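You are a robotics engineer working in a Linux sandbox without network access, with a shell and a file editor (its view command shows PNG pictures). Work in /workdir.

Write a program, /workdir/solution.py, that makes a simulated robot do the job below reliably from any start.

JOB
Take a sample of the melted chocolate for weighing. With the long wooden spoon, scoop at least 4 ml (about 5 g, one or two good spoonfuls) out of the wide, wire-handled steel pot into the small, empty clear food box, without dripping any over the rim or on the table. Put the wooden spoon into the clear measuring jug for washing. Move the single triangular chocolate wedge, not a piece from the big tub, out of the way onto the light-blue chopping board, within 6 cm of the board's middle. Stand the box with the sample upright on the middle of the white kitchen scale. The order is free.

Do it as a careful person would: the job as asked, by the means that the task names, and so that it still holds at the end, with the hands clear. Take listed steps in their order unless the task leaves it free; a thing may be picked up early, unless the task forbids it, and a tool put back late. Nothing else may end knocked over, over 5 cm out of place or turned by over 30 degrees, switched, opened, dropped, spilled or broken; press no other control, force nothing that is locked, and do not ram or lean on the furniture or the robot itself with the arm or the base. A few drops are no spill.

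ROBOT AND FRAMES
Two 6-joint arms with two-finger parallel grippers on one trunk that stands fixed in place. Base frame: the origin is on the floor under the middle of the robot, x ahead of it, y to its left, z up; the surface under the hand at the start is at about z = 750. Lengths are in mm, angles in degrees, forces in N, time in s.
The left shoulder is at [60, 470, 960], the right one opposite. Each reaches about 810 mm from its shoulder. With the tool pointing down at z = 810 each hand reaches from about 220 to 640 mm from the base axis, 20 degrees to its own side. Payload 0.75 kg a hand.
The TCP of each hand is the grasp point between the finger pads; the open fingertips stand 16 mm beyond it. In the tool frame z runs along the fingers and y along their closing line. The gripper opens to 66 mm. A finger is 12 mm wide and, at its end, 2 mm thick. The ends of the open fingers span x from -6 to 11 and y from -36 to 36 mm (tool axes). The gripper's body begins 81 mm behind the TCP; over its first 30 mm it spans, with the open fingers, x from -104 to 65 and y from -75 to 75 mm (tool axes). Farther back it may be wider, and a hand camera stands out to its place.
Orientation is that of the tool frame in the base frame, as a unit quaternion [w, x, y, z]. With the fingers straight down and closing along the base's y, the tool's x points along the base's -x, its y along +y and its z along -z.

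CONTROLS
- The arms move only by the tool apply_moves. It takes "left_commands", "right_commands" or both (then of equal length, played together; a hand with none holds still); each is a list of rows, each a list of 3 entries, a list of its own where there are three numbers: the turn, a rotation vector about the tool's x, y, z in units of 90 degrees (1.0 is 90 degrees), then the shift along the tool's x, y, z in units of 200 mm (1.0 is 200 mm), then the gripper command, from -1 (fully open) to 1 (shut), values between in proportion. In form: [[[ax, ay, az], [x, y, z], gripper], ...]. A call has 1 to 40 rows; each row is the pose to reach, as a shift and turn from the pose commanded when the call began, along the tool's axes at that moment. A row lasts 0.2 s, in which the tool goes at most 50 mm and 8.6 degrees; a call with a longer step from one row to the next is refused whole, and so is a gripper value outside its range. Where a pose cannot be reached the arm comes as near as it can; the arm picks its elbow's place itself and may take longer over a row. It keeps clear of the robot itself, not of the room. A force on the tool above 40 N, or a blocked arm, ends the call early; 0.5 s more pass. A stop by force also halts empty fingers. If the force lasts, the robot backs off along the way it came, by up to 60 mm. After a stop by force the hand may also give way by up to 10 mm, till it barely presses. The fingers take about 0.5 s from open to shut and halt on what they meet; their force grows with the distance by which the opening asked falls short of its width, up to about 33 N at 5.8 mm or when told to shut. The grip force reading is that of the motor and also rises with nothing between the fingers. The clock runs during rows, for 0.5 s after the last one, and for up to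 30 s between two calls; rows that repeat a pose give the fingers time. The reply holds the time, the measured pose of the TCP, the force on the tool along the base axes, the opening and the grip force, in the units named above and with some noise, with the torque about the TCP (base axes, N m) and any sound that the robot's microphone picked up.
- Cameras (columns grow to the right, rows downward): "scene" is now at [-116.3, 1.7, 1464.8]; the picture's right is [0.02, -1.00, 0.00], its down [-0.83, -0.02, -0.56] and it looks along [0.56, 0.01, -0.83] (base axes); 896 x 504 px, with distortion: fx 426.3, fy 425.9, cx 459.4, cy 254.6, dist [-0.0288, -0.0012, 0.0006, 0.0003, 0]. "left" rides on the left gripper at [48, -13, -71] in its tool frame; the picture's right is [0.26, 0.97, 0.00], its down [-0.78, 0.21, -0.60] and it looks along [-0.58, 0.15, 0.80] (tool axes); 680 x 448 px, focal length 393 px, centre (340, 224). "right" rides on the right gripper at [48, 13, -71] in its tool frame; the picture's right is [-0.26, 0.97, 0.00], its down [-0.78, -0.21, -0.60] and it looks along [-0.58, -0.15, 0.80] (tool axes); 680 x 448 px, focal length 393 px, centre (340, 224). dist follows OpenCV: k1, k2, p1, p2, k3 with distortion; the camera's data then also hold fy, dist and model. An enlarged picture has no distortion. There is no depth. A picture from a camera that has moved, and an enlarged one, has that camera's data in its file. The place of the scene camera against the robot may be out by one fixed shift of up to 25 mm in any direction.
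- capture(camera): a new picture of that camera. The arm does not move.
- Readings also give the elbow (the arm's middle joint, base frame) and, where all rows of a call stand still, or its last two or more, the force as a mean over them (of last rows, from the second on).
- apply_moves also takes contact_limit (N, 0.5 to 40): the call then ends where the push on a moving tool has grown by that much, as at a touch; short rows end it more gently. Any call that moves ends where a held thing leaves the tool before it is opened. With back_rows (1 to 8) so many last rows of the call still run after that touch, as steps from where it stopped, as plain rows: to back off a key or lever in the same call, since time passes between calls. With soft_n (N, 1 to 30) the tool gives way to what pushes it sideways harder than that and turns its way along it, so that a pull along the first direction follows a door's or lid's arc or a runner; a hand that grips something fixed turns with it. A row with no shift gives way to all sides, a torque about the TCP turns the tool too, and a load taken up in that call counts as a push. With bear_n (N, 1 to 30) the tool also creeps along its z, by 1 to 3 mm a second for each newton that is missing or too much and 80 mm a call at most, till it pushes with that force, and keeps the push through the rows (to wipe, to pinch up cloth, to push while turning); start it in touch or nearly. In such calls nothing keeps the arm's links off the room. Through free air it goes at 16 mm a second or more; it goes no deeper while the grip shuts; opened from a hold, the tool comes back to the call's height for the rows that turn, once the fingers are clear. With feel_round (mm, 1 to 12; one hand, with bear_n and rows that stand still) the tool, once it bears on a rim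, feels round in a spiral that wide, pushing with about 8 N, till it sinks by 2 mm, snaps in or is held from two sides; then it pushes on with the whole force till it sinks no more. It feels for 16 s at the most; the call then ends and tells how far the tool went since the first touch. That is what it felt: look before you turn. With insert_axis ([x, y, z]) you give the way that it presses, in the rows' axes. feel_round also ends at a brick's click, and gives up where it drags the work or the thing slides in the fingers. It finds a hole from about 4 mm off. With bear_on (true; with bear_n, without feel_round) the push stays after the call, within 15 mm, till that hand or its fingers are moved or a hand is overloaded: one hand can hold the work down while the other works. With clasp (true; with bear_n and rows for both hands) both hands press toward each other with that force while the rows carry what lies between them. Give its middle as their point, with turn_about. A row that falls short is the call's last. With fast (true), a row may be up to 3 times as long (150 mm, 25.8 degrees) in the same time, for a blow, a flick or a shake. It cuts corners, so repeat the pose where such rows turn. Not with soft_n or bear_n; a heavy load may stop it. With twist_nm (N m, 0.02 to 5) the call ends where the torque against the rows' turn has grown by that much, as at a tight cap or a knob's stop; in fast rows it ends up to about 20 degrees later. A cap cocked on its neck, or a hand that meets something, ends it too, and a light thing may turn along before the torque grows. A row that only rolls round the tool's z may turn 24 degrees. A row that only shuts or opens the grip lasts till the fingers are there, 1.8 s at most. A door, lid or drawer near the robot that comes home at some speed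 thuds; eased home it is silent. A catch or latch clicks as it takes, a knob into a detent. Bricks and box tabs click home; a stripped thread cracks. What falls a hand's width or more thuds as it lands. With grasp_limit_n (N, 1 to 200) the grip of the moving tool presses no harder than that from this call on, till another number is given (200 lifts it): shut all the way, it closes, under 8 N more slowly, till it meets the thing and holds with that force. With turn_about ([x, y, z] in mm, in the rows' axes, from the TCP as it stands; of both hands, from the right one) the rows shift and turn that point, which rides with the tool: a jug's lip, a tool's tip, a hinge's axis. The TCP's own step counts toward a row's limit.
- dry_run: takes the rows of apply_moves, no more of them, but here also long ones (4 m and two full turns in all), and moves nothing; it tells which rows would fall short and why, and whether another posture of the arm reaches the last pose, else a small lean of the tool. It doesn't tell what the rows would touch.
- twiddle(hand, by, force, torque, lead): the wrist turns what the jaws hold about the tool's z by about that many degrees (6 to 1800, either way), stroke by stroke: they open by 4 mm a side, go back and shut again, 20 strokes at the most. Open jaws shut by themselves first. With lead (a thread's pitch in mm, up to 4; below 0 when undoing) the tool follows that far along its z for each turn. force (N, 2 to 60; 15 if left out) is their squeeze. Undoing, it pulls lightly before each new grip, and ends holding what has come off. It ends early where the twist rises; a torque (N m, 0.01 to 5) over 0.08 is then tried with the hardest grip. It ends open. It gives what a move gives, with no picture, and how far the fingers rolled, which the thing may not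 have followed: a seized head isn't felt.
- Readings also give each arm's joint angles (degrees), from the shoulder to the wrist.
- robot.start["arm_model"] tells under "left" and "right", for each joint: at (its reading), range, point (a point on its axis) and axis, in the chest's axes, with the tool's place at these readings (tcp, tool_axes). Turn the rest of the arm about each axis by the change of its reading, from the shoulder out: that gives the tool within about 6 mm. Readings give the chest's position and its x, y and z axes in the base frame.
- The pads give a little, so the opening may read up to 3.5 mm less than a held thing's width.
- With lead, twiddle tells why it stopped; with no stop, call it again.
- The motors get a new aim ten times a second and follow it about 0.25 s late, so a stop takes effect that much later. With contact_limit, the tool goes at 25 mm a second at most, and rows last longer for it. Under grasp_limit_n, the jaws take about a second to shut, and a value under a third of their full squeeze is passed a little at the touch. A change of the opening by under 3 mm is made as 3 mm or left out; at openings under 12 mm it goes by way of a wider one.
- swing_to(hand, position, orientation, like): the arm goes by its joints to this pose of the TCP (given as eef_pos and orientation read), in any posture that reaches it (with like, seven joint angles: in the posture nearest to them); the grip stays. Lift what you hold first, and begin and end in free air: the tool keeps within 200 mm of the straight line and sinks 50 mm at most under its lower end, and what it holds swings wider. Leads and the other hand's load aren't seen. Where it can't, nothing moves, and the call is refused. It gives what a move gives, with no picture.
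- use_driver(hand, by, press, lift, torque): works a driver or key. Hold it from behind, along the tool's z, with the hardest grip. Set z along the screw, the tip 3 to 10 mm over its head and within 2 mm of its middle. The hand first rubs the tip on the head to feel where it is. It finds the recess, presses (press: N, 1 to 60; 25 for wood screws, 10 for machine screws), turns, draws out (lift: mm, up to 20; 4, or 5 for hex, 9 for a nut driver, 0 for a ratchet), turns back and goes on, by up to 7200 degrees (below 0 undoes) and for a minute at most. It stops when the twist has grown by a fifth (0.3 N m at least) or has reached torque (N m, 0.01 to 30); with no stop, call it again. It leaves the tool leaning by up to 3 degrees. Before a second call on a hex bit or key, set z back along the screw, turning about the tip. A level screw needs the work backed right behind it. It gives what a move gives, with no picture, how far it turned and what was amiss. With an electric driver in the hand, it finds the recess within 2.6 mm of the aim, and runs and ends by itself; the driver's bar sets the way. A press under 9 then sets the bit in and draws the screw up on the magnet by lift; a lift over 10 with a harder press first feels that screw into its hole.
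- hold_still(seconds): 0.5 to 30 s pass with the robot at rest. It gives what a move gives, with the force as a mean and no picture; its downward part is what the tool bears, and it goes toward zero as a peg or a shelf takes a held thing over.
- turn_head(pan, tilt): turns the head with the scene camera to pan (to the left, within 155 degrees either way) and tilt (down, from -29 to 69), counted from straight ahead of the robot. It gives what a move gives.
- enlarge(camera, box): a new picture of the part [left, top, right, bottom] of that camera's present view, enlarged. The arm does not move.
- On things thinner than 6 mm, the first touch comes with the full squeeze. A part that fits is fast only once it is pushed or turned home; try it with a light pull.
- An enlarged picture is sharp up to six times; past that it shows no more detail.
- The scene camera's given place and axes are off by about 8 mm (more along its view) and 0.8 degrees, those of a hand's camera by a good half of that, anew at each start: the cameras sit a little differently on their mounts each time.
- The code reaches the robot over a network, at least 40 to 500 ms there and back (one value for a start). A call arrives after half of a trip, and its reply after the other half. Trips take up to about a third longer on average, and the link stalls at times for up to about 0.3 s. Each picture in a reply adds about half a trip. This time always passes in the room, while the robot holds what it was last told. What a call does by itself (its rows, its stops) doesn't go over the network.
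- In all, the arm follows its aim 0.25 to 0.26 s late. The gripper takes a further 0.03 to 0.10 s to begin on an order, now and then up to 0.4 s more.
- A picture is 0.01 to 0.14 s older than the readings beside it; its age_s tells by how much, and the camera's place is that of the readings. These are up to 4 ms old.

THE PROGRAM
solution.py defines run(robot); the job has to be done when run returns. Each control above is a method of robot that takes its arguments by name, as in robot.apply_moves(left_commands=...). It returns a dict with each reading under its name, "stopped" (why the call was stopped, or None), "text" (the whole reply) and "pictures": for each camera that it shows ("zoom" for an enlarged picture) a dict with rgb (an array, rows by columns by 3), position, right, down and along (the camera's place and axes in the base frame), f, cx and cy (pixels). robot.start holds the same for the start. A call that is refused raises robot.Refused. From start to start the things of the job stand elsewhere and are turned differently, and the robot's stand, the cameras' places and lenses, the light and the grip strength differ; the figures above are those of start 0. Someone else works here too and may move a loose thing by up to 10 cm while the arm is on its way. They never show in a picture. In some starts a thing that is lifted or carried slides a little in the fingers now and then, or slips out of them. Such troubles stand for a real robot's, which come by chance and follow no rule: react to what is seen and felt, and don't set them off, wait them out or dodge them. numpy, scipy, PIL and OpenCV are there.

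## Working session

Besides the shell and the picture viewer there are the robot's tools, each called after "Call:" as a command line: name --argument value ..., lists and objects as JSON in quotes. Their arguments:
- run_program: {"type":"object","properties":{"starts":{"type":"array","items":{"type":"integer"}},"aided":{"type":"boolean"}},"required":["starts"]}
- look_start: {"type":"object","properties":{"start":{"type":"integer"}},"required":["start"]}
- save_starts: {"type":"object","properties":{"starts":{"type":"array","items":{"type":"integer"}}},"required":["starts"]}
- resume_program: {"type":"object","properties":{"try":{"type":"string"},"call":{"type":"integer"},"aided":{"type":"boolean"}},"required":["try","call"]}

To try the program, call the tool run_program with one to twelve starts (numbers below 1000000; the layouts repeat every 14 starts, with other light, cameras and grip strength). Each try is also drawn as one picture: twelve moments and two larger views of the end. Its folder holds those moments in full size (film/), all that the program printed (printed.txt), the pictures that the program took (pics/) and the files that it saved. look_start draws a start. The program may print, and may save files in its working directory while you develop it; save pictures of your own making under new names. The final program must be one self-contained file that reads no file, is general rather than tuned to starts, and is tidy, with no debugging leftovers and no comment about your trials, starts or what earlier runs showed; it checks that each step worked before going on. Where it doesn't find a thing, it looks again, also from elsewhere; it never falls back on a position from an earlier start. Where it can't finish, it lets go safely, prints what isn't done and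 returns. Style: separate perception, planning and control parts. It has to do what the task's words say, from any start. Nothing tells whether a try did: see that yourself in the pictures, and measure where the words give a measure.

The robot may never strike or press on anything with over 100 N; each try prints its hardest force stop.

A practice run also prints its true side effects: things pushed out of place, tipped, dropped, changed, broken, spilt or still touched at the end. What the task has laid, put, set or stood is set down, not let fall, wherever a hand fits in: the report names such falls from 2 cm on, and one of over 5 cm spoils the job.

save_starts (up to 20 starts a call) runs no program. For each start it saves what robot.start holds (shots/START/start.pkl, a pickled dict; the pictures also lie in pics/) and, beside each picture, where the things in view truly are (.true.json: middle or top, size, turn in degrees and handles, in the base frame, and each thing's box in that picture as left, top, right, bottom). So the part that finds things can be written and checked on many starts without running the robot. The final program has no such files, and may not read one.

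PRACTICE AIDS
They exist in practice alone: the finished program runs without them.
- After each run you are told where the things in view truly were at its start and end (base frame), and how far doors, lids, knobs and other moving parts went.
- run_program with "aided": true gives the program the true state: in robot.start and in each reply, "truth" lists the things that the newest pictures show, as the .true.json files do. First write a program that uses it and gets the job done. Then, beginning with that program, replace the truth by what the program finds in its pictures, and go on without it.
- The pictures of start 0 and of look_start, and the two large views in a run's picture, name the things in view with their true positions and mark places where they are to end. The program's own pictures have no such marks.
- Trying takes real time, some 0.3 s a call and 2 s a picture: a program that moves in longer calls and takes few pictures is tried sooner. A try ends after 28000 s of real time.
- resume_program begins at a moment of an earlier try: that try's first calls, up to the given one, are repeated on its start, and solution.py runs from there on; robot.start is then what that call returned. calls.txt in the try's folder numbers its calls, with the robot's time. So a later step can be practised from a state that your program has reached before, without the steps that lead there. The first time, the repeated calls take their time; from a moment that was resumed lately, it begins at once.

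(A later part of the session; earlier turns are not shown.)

```bash
cd /workdir; cat dev/hook.py; cat runs/030_start38/say.txt | cut -c1-220 | head -150
```

```text
# ==== development hook ====
import sys, pickle as _pk, time as _tm, traceback as _tb
np.set_printoptions(precision=1, suppress=True, linewidth=220)
class _Log:
    def __init__(s, robot): s._r = robot; s.start = robot.start; s.Refused = robot.Refused; s.truth = {}; s.t = 0; s.n = 0; s.pics = []; s._note(robot.start)
    def _note(s, r):
        for t in r.get('truth', []) or []: s.truth[t['name'] + ('' if 'centre' in t else '_top')] = t
        if 'time_s' in r: s.t = r['time_s']
        s.pics = (s.pics + list((r.get('pictures') or {}).values()))[-2:]
        for l in r.get('text', '').split('\n'):
            if 'sound' in l or 'heard' in l or 'short' in l: _say('   >>', l[:200], log=s)
    def __getattr__(s, k):
        f = getattr(s._r, k)
        def g(**kw):
            r = f(**kw); s.n += 1; s._note(r); _REC.append((k, kw, _slim(r)))
            sd = 'left' if 'left_commands' in kw or kw.get('hand') == 'left' else 'right'
            if 'time_s' in r: open('log.txt', 'a').write(f"{s.n} {s.t} {k} {sd} rows {len(kw.get(sd + '_commands', []))} {({a: b for a, b in kw.items() if 'commands' not in a and a not in ('position', 'orientation', 'like', 'hand')})} p {r[sd + '_eef_pos']} F {r[sd + '_force']} w {r[sd + '_gripper_width']} {r[sd + '_finger_force']} {r['stopped'] or ''} | {' '.join(l for l in r['text'].splitlines() if not l.startswith(('left', 'right', 'chest', 'head', 'time', 'truth')))[:260]}\n")
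            return r
        return g
_L = None; _REC = []; _J = []; _S = []
def _slim(r): return dict(r, pictures={c: {a: b for a, b in p.items() if a != 'rgb'} for c, p in (r.get('pictures') or {}).items()})
def _wrap(cls, name, after, before=None):
    f = getattr(cls, name)
    def g(s, *a, **k):
        b = before(s, *a, **k) if before else None
        r = f(s, *a, **k); after(s, b if before else r, *a, **k); return r
    setattr(cls, name, g)
def _wrapf(name, after):
    f = globals()[name]
    def g(*a, **k):
        r = f(*a, **k); after(r, *a, **k); return r
    globals()[name] = g
def _say(*a, log=None): l = log or _L; print(f'[{l.n} {l.t:.0f}s]', *a, file=open('say.txt', 'a'))
def _tr(name): t = _L.truth.get(name, {}); return (t.get('centre'), t.get('yaw'), t.get('tilt')) if t else ''
_wrap(Job, '__init__', lambda s, r, *a: _J.append(s))
_wrapf('camera_error', lambda r, *a, **k: _S.append(round(r[1], 2)))
_wrapf('held_spoon', lambda r, *a, **k: _S.extend(f'{x.score:.2f}/{x.seen:.1f}' for x in r))
_wrapf('mount_error', lambda r, v, w: _say('mount', round(r[1], 2), r[0].point(*v.camera.at) - v.camera.at))
_wrapf('spoonful_area', lambda r, *a: _say('SPOONFUL', r))
_wrapf('puddle_area', lambda r, *a: _say('PUDDLE', r))
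_wrapf('leaning_spoon_score', lambda r, *a: _say('LEANING', round(r, 2)))
_wrap(Scene, 'align', lambda s, r, arm, thing, *a: _say('align', arm.side, thing.name, _S[-2:], 'tool-read', arm.tool.at - arm.reading.at, to_rotvec(arm.tool.axes @ arm.reading.axes.T)))
_wrap(Scene, 'find', lambda s, r, th, *a, **k: _say('find', th.name, r.at, round(r.yaw), _tr(th.name)))
_wrap(Eyes, 'set_up_side', lambda s, r, *a, **k: _say('side', _S[-2:]))
_wrap(Arm, 'touch_down', lambda s, r, *a: _say('touch', s.side, s.reading.at, 'tool', s.tool.at))
_wrap(Handler, 'take', lambda s, r, th, *a, **k: _say('took', th.name, 'w', s.arm.width, 'q', s.arm.joints.round(), 'tool in thing', s.arm.in_hand.inverse().at, 'z', s.arm.in_hand.inverse().axes[:, 2].round(2).tolist(), _tr(th.name)))
def _true_pot():
    t = _L.truth['melting pot']; return t['centre'] + turn(2, t['yaw']) @ [0, 37, 0]
def _look(s, b, vessel, *a, **k):
    exp, n = b; now = s.spoon(); tip = lambda p: p.point(SPOON_TIP, 0, 6); rel = attitude(now.yaw).T @ (tip(now) - s.things[vessel].at)
    extra = ''
    if 'wooden spoon' in _L.truth:
        t = _L.truth['wooden spoon']; off = (s.things[POT].at - _true_pot()) * [1, 1, 0]
        extra = f"err {now.point(0, 0, 8) - off - t['centre']} true tilt {t['tilt']}"
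    _say('look', vessel.name[-3:], *_S[n:], 'surprise', tip(now) - tip(exp), 'tip', rel, f'pitch {now.pitch:.1f} tilt {np.degrees(np.arccos(now.axes[2, 2])):.0f}', extra, 'hold', s.arm.belief.state[9:].round())
_wrap(Sampler, 'look_at_spoon', _look, lambda s, *a: (s.spoon(), len(_S)))
_wrap(Handler, 'set_down', lambda s, b, t: _say('set down', t.at, 'was', b), lambda s, t: _tr(s.arm.held.name))
_rec = Job.recover
def _recover(s): _say('TROUBLE', repr(sys.exc_info()[1]), [f.name for f in _tb.extract_tb(sys.exc_info()[2]) if f.name not in ('g', '<lambda>', 'attempt', 'step')], {k[-5:]: _tr(k) for k in ('wooden spoon', 'chocolate wedge', 'food box', 'measuring jug', 'melting pot')}); _rec(s)
Job.recover = _recover
_run = run
def run(robot):
    global _L
    _L = _Log(robot); t0 = _tm.time()
    try: _run(_L)
    except Exception: _tb.print_exc()
    try:
        sc = _J[0].scene; sc.table_views(); sc.eyes.area(sc.things[SCALE].at, (125, 100), 60)
    finally:
        _pk.dump((_slim(robot.start), _REC), open('calls.pkl', 'wb'))
        _say('end', f'{_tm.time() - t0:.0f}s real')
[1 0s] mount 1.28 [-2.5  1.   4. ]
[3 4s] mount 1.06 [-6.2  1.4  2.8]
[10 10s] find chopping board [595.8 202.  750. ] -4 ([608.0, 225.0, 754.0], -93.0, 0)
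[11 10s] find chocolate wedge [370.7 289.5 768. ] 0 ([381.0, 293.0, 779.0], -90.0, 0)
[14 24s] align left chocolate wedge [0.99, 0.99] tool-read [ -5.5 -10.7   2.3] [-0.3  2.   1.8]
[16 26s] align left chocolate wedge [1.1, 0.91] tool-read [ -6.5 -11.3   2.4] [-0.1  1.5  1.9]
[18 28s] align left chocolate wedge [1.05, 1.01] tool-read [ -7.4 -10.3   1.3] [-0.   1.4  1.9]
[20 32s] took chocolate wedge w 47.9 q [25. 37. 95.  9. 73. 14.] tool in thing [ 1.4 -7.5 19. ] z [-0.47, 0.03, -0.88] ([381.0, 290.0, 779.0], -90.0, 0)
[27 45s] set down [585.  207.3 758. ] was ([598.0, 222.0, 805.0], 30.0, 1)
[29 52s] find chopping board [592.7 204.2 750. ] -3 ([605.0, 227.0, 754.0], -93.0, 0)
[30 52s] find chocolate wedge [577.1 209.4 758. ] 121 ([592.0, 227.0, 769.0], 31.0, 0)
[34 58s] side [0.85, 0.85]
[35 58s] find wooden spoon [ 359.3 -189.2  750. ] 0 ([370.0, -180.0, 758.0], 0.0, 0)
[38 66s] align right wooden spoon [0.97, 1.31] tool-read [-17.8  -8.8  -3.6] [ 2.2  4.3 -1.2]
[42 72s] align right wooden spoon [1.19, 1.22] tool-read [-17.6 -10.7  -3. ] [ 2.5  4.2 -2. ]
[44 76s] align right wooden spoon [1.05, 1.13] tool-read [-17.4 -11.2  -2.7] [ 2.5  4.  -2.3]
[46 78s] align right wooden spoon [0.94, 1.01] tool-read [-18.4 -10.8  -2.3] [ 2.7  3.8 -2.6]
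[50 86s] touch right [ 330.9 -172.9  773.3] tool [ 313.  -184.3  771.3]
[54 92s] touch right [ 333.5 -174.4  772.2] tool [ 315.8 -185.6  770.3]
[56 94s] took wooden spoon w 10.9 q [ 60.  33. 107. -35.  50.  80.] tool in thing [-44.    2.6  17.1] z [0.28, -0.25, -0.93] ([370.0, -181.0, 758.0], 0.0, 0)
[61 103s] look pot 1.21/0.8 1.14/0.8 surprise [ 1.6 -9.7 -0.7] tip [ 27.4  -5.3 146.4] pitch 9.1 tilt 11 err [-1.5  0.6 -0. ] true tilt 9 hold [ 4. -0.  1. -5. -0.  1.]
[64 106s] look pot 1.10/0.8 1.13/1.0 surprise [-1.5 -2.1 -0.8] tip [26.  -1.7 65.5] pitch 36.4 tilt 36 err [-1.4  0.2 -0.1] true tilt 37 hold [ 3. -0.  1. -6. -0.  1.]
[68 114s] look pot 1.09/0.8 1.05/0.8 surprise [-0.1  4.4 -4. ] tip [44.6  1.6 59.9] pitch 4.3 tilt 13 err [-0.2  0.9 -0. ] true tilt 11 hold [ -0.  -0.   2. -16.   1.   3.]
[73 122s] look pot 1.00/0.6 1.12/0.8 surprise [ 1.1 -0.4  1.2] tip [41.3 -2.  88.8] pitch 1.3 tilt 2 err [ 0.2  0.5 -0.9] true tilt 3 hold [ -1.  -0.   2. -17.   1.   3.]
[73 122s] SPOONFUL 1526
[76 125s] look pot 1.10/0.6 1.05/0.8 surprise [ 1.8 -1.9 -0.3] tip [ 37.5  -2.3 123.3] pitch 7.7 tilt 8 err [ 0.   0.8 -0.6] true tilt 9 hold [ -1.  -0.   2. -18.   2.   3.]
[79 129s] look pot 0.98/0.4 0.89/0.9 surprise [-0.6 -2.   0.2] tip [29.4 -0.4 76.6] pitch 35.4 tilt 35 err [-2.1  1.1 -0.2] true tilt 36 hold [  0.  -0.   3. -18.   2.   3.]
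[83 138s] look pot 1.06/0.6 1.03/0.8 surprise [-1.   3.   1.9] tip [43.6  1.9 74.8] pitch 1.7 tilt 3 err [ 0.   0.4 -0.8] true tilt 3 hold [  1.  -0.   3. -18.   2.   3.]
[88 145s] look pot 1.00/0.5 1.09/0.8 surprise [ 0.6 -0.1  0.2] tip [42.4  2.2 87.6] pitch 1.4 tilt 1 err [-0.   0.6 -0.8] true tilt 5 hold [  1.  -0.   3. -18.   2.   3.]
[88 145s] SPOONFUL 674
[91 148s] look pot 1.06/0.6 1.06/0.8 surprise [ 1.1 -2.  -0.6] tip [ 37.8  -3.6 123.8] pitch 7.6 tilt 8 err [-0.6  0.8 -0.4] true tilt 9 hold [  1.  -0.   3. -18.   2.   3.]
[94 152s] look pot 1.11/0.4 0.89/0.9 surprise [ 0.1 -1.   0.4] tip [30.1  0.6 74.4] pitch 35.9 tilt 36 err [-1.8  0.7 -0.3] true tilt 36 hold [  1.  -0.   4. -18.   2.   3.]
[98 159s] look pot 1.08/0.6 1.02/0.8 surprise [-1.1  2.2  1.6] tip [43.7  2.8 75.3] pitch 1.8 tilt 3 err [-0.5  1.  -0.9] true tilt 3 hold [  1.   0.   4. -19.   2.   3.]
[103 167s] look pot 1.02/0.5 1.12/0.8 surprise [-0.1 -0.2  0.2] tip [40.   0.1 89.8] pitch 1.6 tilt 2 err [-0.5  0.1 -0.1] true tilt 5 hold [  1.   0.   4. -19.   2.   3.]
[103 167s] SPOONFUL 699
[106 170s] look pot 1.12/0.6 1.02/0.8 surprise [ 1.1 -1.1 -0.5] tip [ 35.   -0.5 120.5] pitch 8.2 tilt 8 err [-0.3  0.4 -0.1] true tilt 10 hold [  1.   0.   4. -19.   2.   3.]
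[109 173s] look pot 1.09/0.4 0.87/0.9 surprise [-0.6 -0.1 -1.1] tip [30.2  0.9 70.5] pitch 35.8 tilt 36 err [-1.1  0.9 -1.4] true tilt 37 hold [  1.   0.   4. -19.   2.   3.]
[113 181s] look pot 1.06/0.6 1.07/0.8 surprise [-1.4  2.   3.4] tip [44.6  3.1 78.1] pitch 1.3 tilt 3 err [-0.2  0.7 -0.5] true tilt 3 hold [  1.   0.   4. -19.   1.   3.]
[118 188s] look pot 0.99/0.5 1.11/0.8 surprise [ 0.4 -0.5  0. ] tip [41.7  1.3 91.1] pitch 1.4 tilt 1 err [ 0.1  0.7 -0.3] true tilt 5 hold [  1.   0.   4. -19.   1.   3.]
[118 188s] SPOONFUL 643
[121 191s] look pot 1.09/0.6 1.05/0.8 surprise [ 0.8 -1.2 -1.1] tip [ 36.3   0.1 121.3] pitch 7.9 tilt 8 err [-0.7  0.4 -0.1] true tilt 9 hold [  1.   0.   4. -19.   1.   3.]
[124 195s] look pot 1.08/0.3 0.88/0.9 surprise [-0.2 -1.5  0.5] tip [30.1 -1.5 71.7] pitch 36.0 tilt 36 err [-1.3  0.5 -0.9] true tilt 36 hold [  1.   0.   4. -19.   1.   3.]
[128 202s] look pot 1.07/0.6 1.03/0.8 surprise [-1.6  2.5  1.6] tip [44.2  3.7 76.7] pitch 1.5 tilt 3 err [-0.9  0.8 -0.2] true tilt 3 hold [  1.   0.   4. -19.   1.   3.]
[133 210s] look pot 0.99/0.5 1.13/0.8 surprise [ 0.1  0.3 -0.1] tip [42.4  0.6 91.3] pitch 1.1 tilt 1 err [-0.3  1.1 -0.8] true tilt 5 hold [  1.   0.   4. -19.   1.   3.]
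[133 210s] SPOONFUL 584
[136 212s] look pot 1.10/0.6 1.03/0.8 surprise [ 0.4 -1.2 -0.6] tip [ 36.9  -0.3 121.1] pitch 7.9 tilt 8 err [-0.2  0.7 -0.3] true tilt 9 hold [  1.   0.   4. -19.   1.   3.]
[139 216s] look pot 1.03/0.3 0.88/0.9 surprise [-0.6 -1.  -0.3] tip [30.2 -2.5 71.9] pitch 36.0 tilt 36 err [-1.2 -0.1 -0.7] true tilt 37 hold [  1.   0.   4. -20.   1.   3.]
[143 225s] look pot 1.09/0.5 1.06/0.8 surprise [-1.8  2.5  2.7] tip [42.7  3.5 77.5] pitch 1.5 tilt 3 err [-1.   0.7  0.3] true tilt 3 hold [  1.   0.   5. -20.   1.   3.]
[148 232s] look pot 1.01/0.5 1.12/0.8 surprise [ 0.4 -0.3  0. ] tip [40.9  0.1 90.8] pitch 1.2 tilt 1 err [-0.1  0.8 -0.1] true tilt 5 hold [  1.   0.   5. -20.   1.   3.]
[148 232s] SPOONFUL 316
[151 235s] look pot 1.11/0.5 1.01/0.8 surprise [-0.1 -1.2 -0.7] tip [ 35.2  -0.1 118.4] pitch 8.3 tilt 8 err [-1.3  0.6 -0.1] true tilt 10 hold [  1.   0.   5. -19.   1.   3.]
[154 239s] look pot 1.05/0.3 0.87/0.9 surprise [-0.3 -0.9  0. ] tip [27.8 -0.9 69.9] pitch 36.3 tilt 36 err [-2.2  0.1  0.1] true tilt 37 hold [  1.   0.   5. -20.   1.   3.]
[158 247s] look pot 1.05/0.5 1.05/0.8 surprise [-1.2  2.3  2.5] tip [44.8  1.9 77.2] pitch 1.1 tilt 3 err [-0.8  0.7  0.2] true tilt 3 hold [  2.   0.   5. -20.   0.   3.]
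[163 255s] look pot 0.99/0.5 1.14/0.8 surprise [ 0.5 -0.3  0.7] tip [43.4  0.2 93. ] pitch 0.9 tilt 1 err [-0.6  0.9 -0.6] true tilt 5 hold [  2.   0.   5. -19.  -0.   3.]
[163 255s] SPOONFUL 403
[166 257s] look pot 1.09/0.5 1.04/0.9 surprise [-0.1 -0.4 -1.5] tip [ 37.2   0.2 123.4] pitch 7.7 tilt 8 err [-0.9  0.5 -0.7] true tilt 9 hold [  1.   0.   5. -19.  -0.   3.]
[169 261s] look pot 1.01/0.3 0.88/0.9 surprise [ 0.3 -0.6  0.1] tip [31.5  0.3 72.8] pitch 35.7 tilt 36 err [-1.9  0.3 -0.3] true tilt 36 hold [  1.   0.   5. -19.  -0.   3.]
[173 269s] look pot 1.10/0.5 1.06/0.8 surprise [-1.8  1.8  3.8] tip [42.6  2.9 78.1] pitch 0.9 tilt 3 err [-0.6  1.3  0.6] true tilt 2 hold [  1.   0.   5. -20.  -1.   3.]
[178 277s] look pot 1.03/0.5 1.13/0.8 surprise [ 0.6 -0.5 -0. ] tip [40.1  0.7 90.8] pitch 1.2 tilt 1 err [-1.1  0.6  0. ] true tilt 5 hold [  1.   0.   5. -20.  -1.   3.]
[178 277s] SPOONFUL 375
[181 279s] look pot 1.12/0.5 0.99/0.8 surprise [-0.2 -0.3 -0.7] tip [ 36.1   1.9 118. ] pitch 8.1 tilt 8 err [-0.9  0.1  0.1] true tilt 9 hold [  1.   0.   5. -20.  -1.   3.]
[184 283s] look pot 1.03/0.3 0.88/0.9 surprise [ 0.5 -0.1 -0.3] tip [29.3  0.5 70.3] pitch 35.9 tilt 36 err [-0.8  0.5 -0.4] true tilt 36 hold [  1.   0.   5. -20.  -1.   3.]
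[188 291s] look pot 1.07/0.5 1.06/0.8 surprise [-2.6  2.5  3.9] tip [42.9  1.9 79.3] pitch 1.1 tilt 4 err [-1.7  1.1  0.1] true tilt 3 hold [  1.   0.   5. -22.  -2.   3.]
[191 299s] TROUBLE Trouble('the spoon comes up empty') ['add_spoonful', 'fill_spoon'] {'spoon': ([445.0, -134.0, 846.0], 54.0, 7), 'wedge': ([592.0, 227.0, 769.0], 31.0, 0), 'd box': ([324.0, 119.0, 780.0], 175.0, 0), 'g
[195 301s] TROUBLE Trouble('the spoon comes up empty') ['add_spoonful', 'fill_spoon'] {'spoon': ([445.0, -135.0, 864.0], 54.0, 7), 'wedge': ([592.0, 227.0, 769.0], 31.0, 0), 'd box': ([324.0, 119.0, 780.0], 175.0, 0), 'g
[198 307s] TROUBLE Trouble('the spoon comes up empty') ['add_spoonful', 'fill_spoon'] {'spoon': ([446.0, -134.0, 867.0], 54.0, 7), 'wedge': ([592.0, 227.0, 769.0], 31.0, 0), 'd box': ([324.0, 119.0, 780.0], 175.0, 0), 'g
[201 314s] TROUBLE Trouble('the spoon comes up empty') ['add_spoonful', 'fill_spoon'] {'spoon': ([447.0, -133.0, 869.0], 54.0, 7), 'wedge': ([592.0, 227.0, 769.0], 31.0, 0), 'd box': ([324.0, 119.0, 780.0], 175.0, 0), 'g
[204 321s] TROUBLE Trouble('the spoon comes up empty') ['add_spoonful', 'fill_spoon'] {'spoon': ([447.0, -133.0, 870.0], 54.0, 7), 'wedge': ([592.0, 227.0, 769.0], 31.0, 0), 'd box': ([324.0, 119.0, 780.0], 175.0, 0), 'g
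[207 327s] TROUBLE Trouble('the spoon comes up empty') ['add_spoonful', 'fill_spoon'] {'spoon': ([448.0, -133.0, 872.0], 54.0, 7), 'wedge': ([592.0, 227.0, 769.0], 31.0, 0), 'd box': ([324.0, 119.0, 780.0], 175.0, 0), 'g
[210 334s] TROUBLE Trouble('the spoon comes up empty') ['add_spoonful', 'fill_spoon'] {'spoon': ([448.0, -133.0, 872.0], 54.0, 7), 'wedge': ([592.0, 227.0, 769.0], 31.0, 0), 'd box': ([324.0, 119.0, 780.0], 175.0, 0), 'g
[213 341s] TROUBLE Trouble('the spoon comes up empty') ['add_spoonful', 'fill_spoon'] {'spoon': ([448.0, -133.0, 873.0], 54.0, 7), 'wedge': ([592.0, 227.0, 769.0], 31.0, 0), 'd box': ([324.0, 119.0, 780.0], 175.0, 0), 'g
[216 347s] TROUBLE Trouble('the spoon comes up empty') ['add_spoonful', 'fill_spoon'] {'spoon': ([448.0, -133.0, 874.0], 54.0, 7), 'wedge': ([592.0, 227.0, 769.0], 31.0, 0), 'd box': ([324.0, 119.0, 780.0], 175.0, 0), 'g
[219 354s] TROUBLE Trouble('the spoon comes up empty') ['add_spoonful', 'fill_spoon'] {'spoon': ([448.0, -133.0, 874.0], 53.0, 7), 'wedge': ([592.0, 227.0, 769.0], 31.0, 0), 'd box': ([324.0, 119.0, 780.0], 175.0, 0), 'g
[225 368s] look pot 1.11/0.3 1.14/0.7 surprise [ 1.1 -0.5 -1.5] tip [ 30.3  10.6 105.5] pitch 1.5 tilt 2 err [-1.6  0.1 -0.6] true tilt 7 hold [  1.   0.   5. -20.  -2.   3.]
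[231 388s] look box 1.16/0.3 1.20/0.7 surprise [ 0.6 -0.4 -0. ] tip [  51.3 -236.6   95.2] pitch 1.1 tilt 1 err [-1.5  0.9  0. ] true tilt 6 hold [  1.   0.   5. -19.  -2.   3.]
[235 396s] look jug 1.18/0.8 1.08/0.6 surprise [-3.7  1.7 -7.6] tip [ 44.1   3.2 177.5] pitch 8.0 tilt 8 err [-2.5  2.9 -0.7] true tilt 9 hold [ -0.   0.   5. -21.  -2.   3.]
[238 401s] look jug 1.20/0.7 1.19/0.7 surprise [ 0.7  2.9 -0.2] tip [  6.4   1.7 162.3] pitch 65.9 tilt 66 err [-3.8  3.4 -1.4] true tilt 66 hold [ -0.   0.   4. -20.  -2.   3.]
[244 417s] LEANING 1.1
[246 422s] find chopping board [592.8 204.3 750. ] -3 ([605.0, 227.0, 754.0], -93.0, 0)
[247 422s] find chocolate wedge [577.2 209.4 758. ] 121 ([592.0, 227.0, 769.0], 31.0, 0)
[248 422s] find kitchen scale [352.1 289.8 750. ] 0 ([360.0, 300.0, 759.0], -90.0, 0)
[249 422s] find food box [316.2 107.6 750. ] 175 ([324.0, 119.0, 780.0], 175.0, 0)
[252 428s] align left food box [1.1, 1.12] tool-read [-9.  -8.8  1.3] [-0.2  1.5  2.2]
[254 431s] TROUBLE Trouble('the food box is not under the hand') ['weigh_box', 'take', 'approach', 'align'] {'spoon': ([425.0, -326.0, 879.0], 70.0, 58), 'wedge': ([592.0, 227.0, 769.0], 31.0, 0), 'd box': ([374.0, 54.0,
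[259 438s] find kitchen scale [352.  289.7 750. ] 0 ([360.0, 300.0, 759.0], -90.0, 0)
[260 438s] find food box [365.9  42.6 750. ] 175 ([374.0, 54.0, 780.0], 175.0, 0)
[263 451s] align left food box [1.06, 1.13] tool-read [-8.9 -8.8  2.1] [-0.1  1.6  2.1]
[266 455s] align left food box [1.0, 1.09] tool-read [-9.  -8.9  2.2] [-0.   1.5  2.1]
[269 458s] align left food box [1.07, 1.09] tool-read [-10.7  -8.6   2.1] [0.2 1.2 2.2]
[271 462s] took food box w 5.7 q [50. 40. 82. -1. 58. 43.] tool in thing [ -3.  -42.   45.2] z [0.0, 0.0, -1.0] ([374.0, 56.0, 780.0], 175.0, 0)
[278 473s] set down [370.  289.8 768. ] was ([381.0, 306.0, 815.0], 180.0, 9)
[280 476s] find kitchen scale [352.1 289.8 750. ] 0 ([360.0, 300.0, 759.0], -90.0, 0)
[281 476s] find food box [375.4 295.3 768. ] 0 ([382.0, 306.0, 798.0], 180.0, 0)
[284 476s] end 2034s real
```

```bash
cd /workdir; cat src/c_plan.py
```

```text
# ----------------------------------------------------------------------------------------------
# Planning: the arm's linkage, room around it, and the ways of the hand and the spoon
# ----------------------------------------------------------------------------------------------

UPPER_ARM, FOREARM, HAND = np.array([60.0, 0.0, 300.0]), 300.0, 199.7
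FINGERTIPS, FULLY_OPEN = np.array([3.0, 0.0, 16.0]), 66.0
WRIST_TO_TOOL = np.array([[0.0, 0.0, 1.0], [0.0, 1.0, 0.0], [-1.0, 0.0, 0.0]])
JOINTS_LOW = np.array([-175.0, -104.0, 2.0, -175.0, 5.0, -175.0])
JOINTS_HIGH = np.array([175.0, 70.0, 178.0, 175.0, 126.0, 175.0])
STAND_AHEAD, STAND_TOP = 128.0, 835.0  # the robot's stand reaches that far ahead of the shoulders

FOREARM_BALLS = np.array([(x, 0, 0, 40) for x in range(0, 301, 50)] + [(x, 0, -35, 38) for x in (190, 230)], float)
HAND_BALLS = np.array(
    [(x, y, -96, 17) for x in (-21, 0, 21) for y in (-59, -30, 0, 30, 59)]
    + [(x, y, -96, 17) for x in (-55, -87) for y in (-12, 12)]
    + [(-80, 0, -128, 28), (48, 0, -88, 24), (0, 0, -135, 45), (0, 0, -190, 40)], float)
SPOON_BALLS = np.array(
    [(x, 0, SPOON_AXIS, 7) for x in range(-143, 70, 14)]
    + [(x, y, 8, 8) for x in (88, 107, 126) for y in (-13, 13)] + [(141, 0, 8, 8)], float)
LOAD_BALLS = {SPOON: SPOON_BALLS,
              WEDGE: np.array([(x, y, 8, 8) for x, y in WEDGE_CORNERS], float),
              BOX: np.array([(x, y, 8, 8) for x in (-68, -23, 23, 68) for y in (-33, 33)], float)}


def stack(poses):
    return Pose(np.array([pose.at for pose in poses]), np.array([pose.axes for pose in poses]))


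def through(poses, step, swing=4.0):
    """Poses along straight lines through the given ones, without the first."""
    out = []
    for first, last in zip(poses, poses[1:]):
        distance, angle = first.gap(last)
        count = int(np.ceil(max(distance / step, angle / swing, 1)))
        out += [first.toward(last, k / count) for k in range(1, count + 1)]
    return out


def carried(balls, pose):
    centres = pose.place(balls[:, :3])
    return np.concatenate([centres, np.broadcast_to(balls[:, 3:], centres.shape[:-1] + (1,))], -1)


class Linkage:
    """One arm with its elbow up and its wrist bent down. All methods take stacks.

    offsets is how far the joints truly stand from their readings, shift how far the shoulder from its place.
    """

    def __init__(self, side, offsets=0.0, shift=0.0):
        self.sign = 1.0 if side == "right" else -1.0
        self.offsets = offsets
        self.shoulder = np.array([60.0, -470.0 * self.sign, 960.0]) + shift
        self.span = np.linalg.norm(UPPER_ARM) + FOREARM

    def bearing(self, point):
        return heading(point - self.shoulder)

    def links(self, joints):
        """The poses of the forearm and the tool."""
        swing, lift, bend, twist, tilt, roll = np.moveaxis(joints + self.offsets, -1, 0)
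        elbow = self.shoulder + attitude(self.sign * swing, lift) @ UPPER_ARM
        forearm = attitude(self.sign * swing, lift + bend - 90, self.sign * twist)
        wrist = elbow + FOREARM * forearm[..., 0]
        axes = forearm @ turn(1, tilt) @ turn(0, self.sign * roll) @ WRIST_TO_TOOL
        return Pose(elbow, forearm), Pose(wrist + HAND * axes[..., 2], axes)

    def tool(self, joints):
        return self.links(joints)[1]

    def joints(self, tool):
        x, y, z = np.moveaxis(tool.at - HAND * tool.axes[..., 2] - self.shoulder, -1, 0)
        swing, out, upper = np.degrees(np.arctan2(y, x)), np.hypot(x, y), np.linalg.norm(UPPER_ARM)
        far = np.hypot(out, z)
        rise = np.arctan2(z, out) + np.arccos(np.clip((upper ** 2 + far ** 2 - FOREARM ** 2) / (2 * upper * far), -1, 1))
        lift = np.degrees(np.arctan2(UPPER_ARM[2], UPPER_ARM[0]) - rise)
        dip = np.degrees(np.arctan2(upper * np.sin(rise) - z, out - upper * np.cos(rise)))
        hand = np.swapaxes(attitude(swing, dip), -1, -2) @ tool.axes @ WRIST_TO_TOOL.T
        twist = np.degrees(np.arctan2(hand[..., 1, 0], -hand[..., 2, 0]))
        tilt = np.degrees(np.arccos(np.clip(hand[..., 0, 0], -1, 1)))
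        roll = np.degrees(np.arctan2(hand[..., 0, 1], hand[..., 0, 2]))
        joints = [self.sign * swing, lift, dip + 90 - lift, self.sign * twist, tilt, self.sign * roll]
        return np.stack(joints, -1) - self.offsets

    def leeway(self, tools):
        """The least margin along a path, to the joints' ends in degrees or to full stretch in half mm."""
        joints = self.joints(tools)
        if len(joints) > 1 and np.abs(np.diff(joints, axis=0)).max() > 100:
            return -50.0
        stretch = self.span - np.linalg.norm(tools.at - HAND * tools.axes[..., 2] - self.shoulder, axis=-1).max()
        return float(min((joints - JOINTS_LOW).min(), (JOINTS_HIGH - joints).min(), stretch / 2))

    def balls(self, joints):
        """Balls (x, y, z, radius) that enclose the arm and the hand without its fingers."""
        forearm, tool = self.links(joints)
        upper = self.shoulder + np.linspace(0.4, 0.85, 4)[:, None] * (forearm.at - self.shoulder)[..., None, :]
        upper = np.concatenate([upper, np.full(upper.shape[:-1] + (1,), 40.0)], -1)
        return np.concatenate([upper, carried(FOREARM_BALLS, forearm), carried(HAND_BALLS, tool)], -2)


def finger_balls(width):
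    return np.array([(0, side * (width / 2 + out), z, radius) for side in (-1, 1)
                     for out, z, radius in ((2, 9, 7), (5, -6, 10), (9, -24, 14), (14, -45, 18), (17, -68, 20))], float)


def clearance(linkage, balls, things):
    """The least gap between the balls and the things (a pose for each shape) or the robot's stand."""
    balls = balls.reshape(-1, 4)

    def gap(beside, above):
        outside = np.hypot(np.maximum(beside, 0), np.maximum(above, 0))
        return (outside + np.minimum(np.maximum(beside, above), 0) - balls[:, 3]).min()

    gaps = [gap(balls[:, 0] - linkage.shoulder[0] - STAND_AHEAD, balls[:, 2] - STAND_TOP)]
    for thing, pose in things.items():
        local = pose.inverse().place(balls[:, :3])
        for middle, length, width, radius, height in thing.solids:
            over = np.abs(local[:, :2] - [middle, 0]) - [length / 2 - radius, width / 2 - radius]
            beside = np.linalg.norm(np.maximum(over, 0), axis=1) + np.minimum(over.max(1), 0) - radius
            gaps.append(gap(beside, local[:, 2] - height))
    return float(min(gaps))


def without(things, *left_out):
    return {thing: pose for thing, pose in things.items() if thing not in left_out}


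def strain(linkage, tools, things, width, load=None):
    """How near a path of the tool comes to the arm's limits and to things: 0 is at ease, inf won't do.

    load is the balls of what is held, in the tool's frame.
    """
    tools = stack(tools)
    leeway = linkage.leeway(tools)
    if leeway < 2:
        return np.inf
    body = linkage.balls(linkage.joints(tools))
    small = finger_balls(width) if load is None else np.vstack([finger_balls(width), load])
    room = min(clearance(linkage, body, things), clearance(linkage, carried(small, tools), things) + 8,
               (body[..., 2] - body[..., 3]).min() - TABLE)
    return np.inf if room < 2 else max(0.0, 20 - leeway) ** 2 / 13 + max(0.0, 26 - room) ** 2 / 10


def easiest(options, cost, what):
    """The option of least cost."""
    options = list(options)
    costs = [cost(option) for option in options]
    if not np.isfinite(min(costs, default=np.inf)):
        raise Trouble(f"no free way to {what}")
    return options[int(np.argmin(costs))]


def joint_way(linkage, first, last):
    """Tool poses from one pose to another with all joints turning evenly."""
    ends = linkage.joints(stack([first, last]))
    tools = linkage.tool(np.linspace(ends[0], ends[1], 25))
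    poses = [Pose(at, axes) for at, axes in zip(tools.at, tools.axes)]
    lengths = np.array([a.gap(b) for a, b in zip(poses, poses[1:])]).max(0) * 24
    tools = linkage.tool(np.linspace(ends[0], ends[1], 2 + int(max(lengths[0] / 28, lengths[1] / 5))))
    return [Pose(at, axes) for at, axes in zip(tools.at[1:], tools.axes[1:])]


def free_way(linkage, first, last, things, width, load=None):
    """A way through free air: up as far as is needed, across, and down."""
    def way(height):
        over = [pose.moved(UP * max(0.0, height - pose.at[2])) for pose in (first, last)]
        return (through([first, over[0]], 20), joint_way(linkage, *over), through([over[1], last], 20))

    def cost(height):
        rising, across, sinking = way(height)
        if min(linkage.leeway(stack(rising)), linkage.leeway(stack(sinking))) < 0:
            return np.inf
        return strain(linkage, across, things, width, load) + (height - lowest) / 20

    lowest = min(first.at[2], last.at[2])
    return sum(way(easiest(lowest + np.arange(0, 200, 20.0), cost, "move the hand")), [])


def pinch(point, yaw, lean=0.0, side_lean=0.0):
    """The tool with its fingertips at the point, closing across the yaw and leaning along it."""
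    axes = attitude(yaw, 0.0, side_lean) @ turn(1, -lean) @ FINGERS_DOWN
    return Pose(np.asarray(point, float) - axes @ FINGERTIPS, axes)


def backed(tool, distance):
    """The tool drawn back along its fingers."""
    return tool.moved(-distance * tool.axes[:, 2])


@dataclass(frozen=True, eq=False)
class Grasp:
    """A way to hold a thing: the tool in the thing's frame, and how much less it is liked than the best."""
    tool: Pose
    opening: float
    widths: tuple
    grounded: bool
    dislike: float


def wedge_grasps():
    """Grips on a corner and the side across from it; the fingers lean so that they cannot miss the corner."""
    grasps = []
    for k, dislike in ((2, 0), (1, 6)):
        corner, first, last = np.roll(WEDGE_CORNERS, -k, axis=0)
        along = unit(last - first)
        middle = (corner + first + along * ((corner - first) @ along)) / 2
        for way in (along, -along):
            grasps += [Grasp(pinch((*(middle + way * 8 * np.tan(np.radians(lean))), 6), heading(way), lean),
                             FULLY_OPEN, (25, 60), False, dislike + abs(abs(lean) - 28) / 4 + (lean < 0))
                       for lean in (-28, -18, 18, 28)]
    return grasps


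def box_grasps():
    walls = [((0, side * 42), 0, 0) for side in (-1, 1)] + [((side * 78, 0), 90, 6) for side in (-1, 1)]
    return [Grasp(pinch((*spot, BOX_RIM - 30), yaw + flip, lean), 40, (1.1, 12), False, dislike + lean / 10)
            for spot, yaw, dislike in walls for flip in (0, 180) for lean in (0, 12)]


def spoon_grasp(back, lean, side_lean, dislike, flip=0):
    """A grip on the spoon's handle, that far back from its tip."""
    point = (SPOON_TIP - back, SPOON_AXIS * np.tan(np.radians(side_lean)) * (-1 if flip else 1), 0)
    return Grasp(pinch(point, flip, lean, side_lean), 44, (7, 15), True, dislike + side_lean ** 2 / 40)


def scooping_grasps():
    """The less the fingers lean, the deeper the handle lies between them."""
    return [spoon_grasp(back, lean, side, abs(back - 188) / 6 + lean ** 2 / 50)
            for back in (176, 192, 208) for lean in (0, 8, 16) for side in range(-15, 11, 5)]


def shifting_grasps():
    return [spoon_grasp(back, lean, side, abs(back - 130) / 50 + abs(lean) / 10 + flip / 60, flip)
            for back in (100, 130, 240, 260, 280) for lean in (-15, 0, 15) for side in (-10, 0, 10) for flip in (0, 180)]


def grasp_strain(linkage, grasp, pose, things):
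    tool = pose @ grasp.tool
    way = [backed(tool, distance) for distance in (90, 50, 25, 0)] + [tool.moved(UP * 45)]
    return grasp.dislike + strain(linkage, way, things, grasp.opening)


def first_look(linkage, tool, farthest, things):
    """The pose, as far back from a grip as is easy, from which the open hand first looks at it."""
    costs = {backed(tool, distance).moved(20 * tool.axes[:, 0]): -distance / 3 for distance in range(95, farthest + 1, 10)}
    return easiest(costs, lambda pose: costs[pose] + strain(linkage, [pose], things, FULLY_OPEN), "look at the grip")


def spoon_shift(linkage, spoon, things):
    """For a spoon that lies hemmed in: a grip to shift it by, and a place near by with room to take it."""
    def room(poses):
        return clearance(linkage, carried(SPOON_BALLS, stack(poses)), things)

    def place_cost(place):
        if room(through([spoon, place], 15.0, 6.0)) < min(4.0, room([spoon])):
            return np.inf
        return grasp_strain(linkage, usual, place, things) + spoon.gap(place)[0] / 15 + spoon.gap(place)[1] / 8

    def cost(option):
        grasp, place = option
        way = [pose.moved(UP * 10) @ grasp.tool for pose in through([spoon, place], 25.0, 8.0)]
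        return places[place] + grasps[grasp] + strain(linkage, way, things, 12.0) + grasp_strain(linkage, grasp, place, things)

    def best(options, rate, count):
        return dict(sorted(((option, rate(option)) for option in options), key=lambda rated: rated[1])[:count])

    usual = spoon_grasp(192, 8, 0, 0)
    places = best([spoon @ standing(ahead, aside, yaw, 0.0) for ahead in range(-120, 31, 30)
                   for aside in range(-90, 91, 15) for yaw in range(-24, 25, 12)], place_cost, 50)
    grasps = best(shifting_grasps(), lambda grasp: grasp_strain(linkage, grasp, spoon, things), 8)
    return easiest([(grasp, place) for grasp in grasps for place in places], cost, "free the spoon")


def spoon_by(spot, point, yaw, pitch=0.0, roll=0.0):
    """The spoon with the spot of its axis (x in its frame) at the point."""
    axes = attitude(yaw, pitch, roll)
    return Pose(np.asarray(point, float) - axes @ [spot, 0.0, SPOON_AXIS], axes)


def tip_way(vessel, yaw, stations, roll=0.0):
    """Spoon poses at a vessel from stations: the tip's lead over the middle, its height, the pitch."""
    return [spoon_by(SPOON_TIP, vessel.at + attitude(yaw) @ [lead, 0, height], yaw, pitch, rolled)
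            for (lead, height, pitch), rolled in zip(stations, np.broadcast_to(roll, len(stations)))]


FULL_PITCH, EMPTY_PITCH = 1.0, 8.0  # the bowl stays the lowest part, so nothing runs down the handle
ABOVE_POT = (36, 120, EMPTY_PITCH)
SCOOP = ((37, 12, 31), (42, 22, 26), (44, 35, 19), (42, 47, 12), (42, 60, 6), (42, 74, 2))
SCOOP_ROLL = 2.0  # makes up for the wrist's play
OVER_POT = (42, 92, FULL_PITCH)
POUR = ((FULL_PITCH, 0), (8, 28), (15, 55), (22, 80))
INTO_JUG = ((40, JUG_RIM + 34, EMPTY_PITCH), (25, JUG_RIM + 28, 30), (5, JUG_RIM + 20, 66),
            (10, JUG_RIM - 55, 66), (24, 12, 66))


def into_pot(ease):
    """The stations of a dip. For a wrist near its limit, the spoon stays flatter by up to ease."""
    return ((33, 92, 20 - ease / 2), (30, 72, 36 - ease), (30 + ease / 5, 42, 36 - ease / 2),
            (31 + ease / 4, 10, 36 - ease / 5))


def spoon_strain(linkage, in_hand, poses, things, vessel):
    """The strain of a way of the spoon at a vessel, which the spoon but not the hand may come close to."""
    tools = [pose @ in_hand.inverse() for pose in poses]
    return (strain(linkage, tools, things, 12.0)
            + strain(linkage, tools, without(things, vessel), 12.0, carried(SPOON_BALLS, in_hand)))


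def scoop_options(linkage, in_hand, things):
    """The cost of scooping at each of some yaws and easings."""
    pot = things[POT]
    bearing = linkage.bearing(pot.at)
    return {(bearing + turned, ease): abs(turned + 10) / 10 + 1.2 * ease + spoon_strain(
        linkage, in_hand, tip_way(pot, bearing + turned, (ABOVE_POT, *into_pot(ease), *SCOOP, OVER_POT)), things, POT)
        for turned in range(-50, 51, 10) for ease in (0, 10, 20)}


def best_scooping_grasp(linkage, spoon, things, most):
    """The grip that is easiest to take and to scoop with, or None if each costs more than that."""
    costs = {grasp: grasp_strain(linkage, grasp, spoon, things) for grasp in scooping_grasps()}
    best, least = None, most
    for grasp in sorted(costs, key=costs.get):
        if costs[grasp] < min(least, most * 2 / 3):
            cost = costs[grasp] + min(scoop_options(linkage, grasp.tool.inverse(), things).values())
            if cost < least:
                best, least = grasp, cost
    return best


def jug_way(linkage, in_hand, start, things):
    """The easiest spoon poses from the start up, across and into the jug; rolled, the hand is farther from the rim."""
    def way(yaw, roll):
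        into = tip_way(things[JUG], yaw, INTO_JUG, (0, roll / 2, roll, roll, roll))
        high = start.moved(UP * (into[0].at[2] - start.at[2]))
        return [high] + level_way([high, into[0]], 40.0) + into

    def cost(option):
        yaw, roll = option
        poses = way(yaw, roll)
        return (spoon_strain(linkage, in_hand, poses, things, JUG) + abs(wrap(yaw - start.yaw)) / 100 + abs(roll) / 2
                + strain(linkage, [backed(poses[-1] @ in_hand.inverse(), 60)], things, 36.0) / 2)

    return way(*easiest([(yaw, roll) for yaw in range(-180, 180, 10) for roll in range(-60, 61, 30)], cost, "the jug"))


def pour_way(vessel, yaw, side):
    """Spoon poses from level over the box or the pot to tipped to one side."""
    over = vessel.at + attitude(yaw) @ [0, 11 * side, BOX_RIM + 36]
    return [spoon_by(SPOON_BOWL + 12, over, yaw, pitch, side * roll) for pitch, roll in POUR]


def level_way(poses, step):
    """Spoon poses that bring its bowl straight from each of the poses to the next, without the first."""
    bowl = Pose(np.array([SPOON_BOWL, 0, SPOON_AXIS]), np.eye(3))
    return [pose @ bowl.inverse() for pose in through([pose @ bowl for pose in poses], step, 3.0)]


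def level_transit(linkage, in_hand, first, last, things):
    """Spoon poses that lead across to the last one, as high up as is needed, turning about its bowl or its middle."""
    def way(rise, about_middle):
        height = max(pose.point(SPOON_BOWL, 0, 0)[2] for pose in (first, last)) + rise
        start, end = (pose.moved(UP * max(0.0, height - pose.point(SPOON_BOWL, 0, 0)[2])) for pose in (first, last))
        swing = wrap(end.yaw - linkage.bearing(end.at)) - wrap(start.yaw - linkage.bearing(end.at))
        return [start, *(Pose(start.at + part * (end.at - start.at), turn(2, part * swing) @ start.axes)
                         for part in (0.25, 0.5, 0.75) if about_middle), end]

    def cost(option):
        rise, about_middle = option
        return spoon_strain(linkage, in_hand, level_way(way(*option), 25.0), things, None) + rise / 4 + 12 * about_middle

    return way(*easiest([(rise, about_middle) for rise in range(0, 140, 20) for about_middle in (False, True)],
                        cost, "carry the spoon")) + [last]


def camera_aimed(side, place, target, roll):
    """The tool pose that puts a hand's camera at the place, looking at the target."""
    sign = 1 if side == "right" else -1
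    mount = np.array([[-0.26 * sign, 0.97, 0], [-0.78, -0.21 * sign, -0.6], [-0.58, -0.15 * sign, 0.8]]).T
    mount = Pose(np.array([48.0, 13.0 * sign, -71.0]), Rotation.from_matrix(mount).as_matrix())
    along = unit(target - place)
    right = unit(np.cross(along, UP))
    return Pose(place, np.stack([right, np.cross(along, right), along], 1) @ turn(2, roll)) @ mount.inverse()


def outlook(linkage, side, place, target, things):
    """The easiest tool pose from which a hand's camera looks at the target."""
    return easiest([camera_aimed(side, place, target, roll) for roll in range(-180, 180, 15)],
                   lambda tool: strain(linkage, [tool], things, FULLY_OPEN) + tool.axes[2, 2], "look from there")
```

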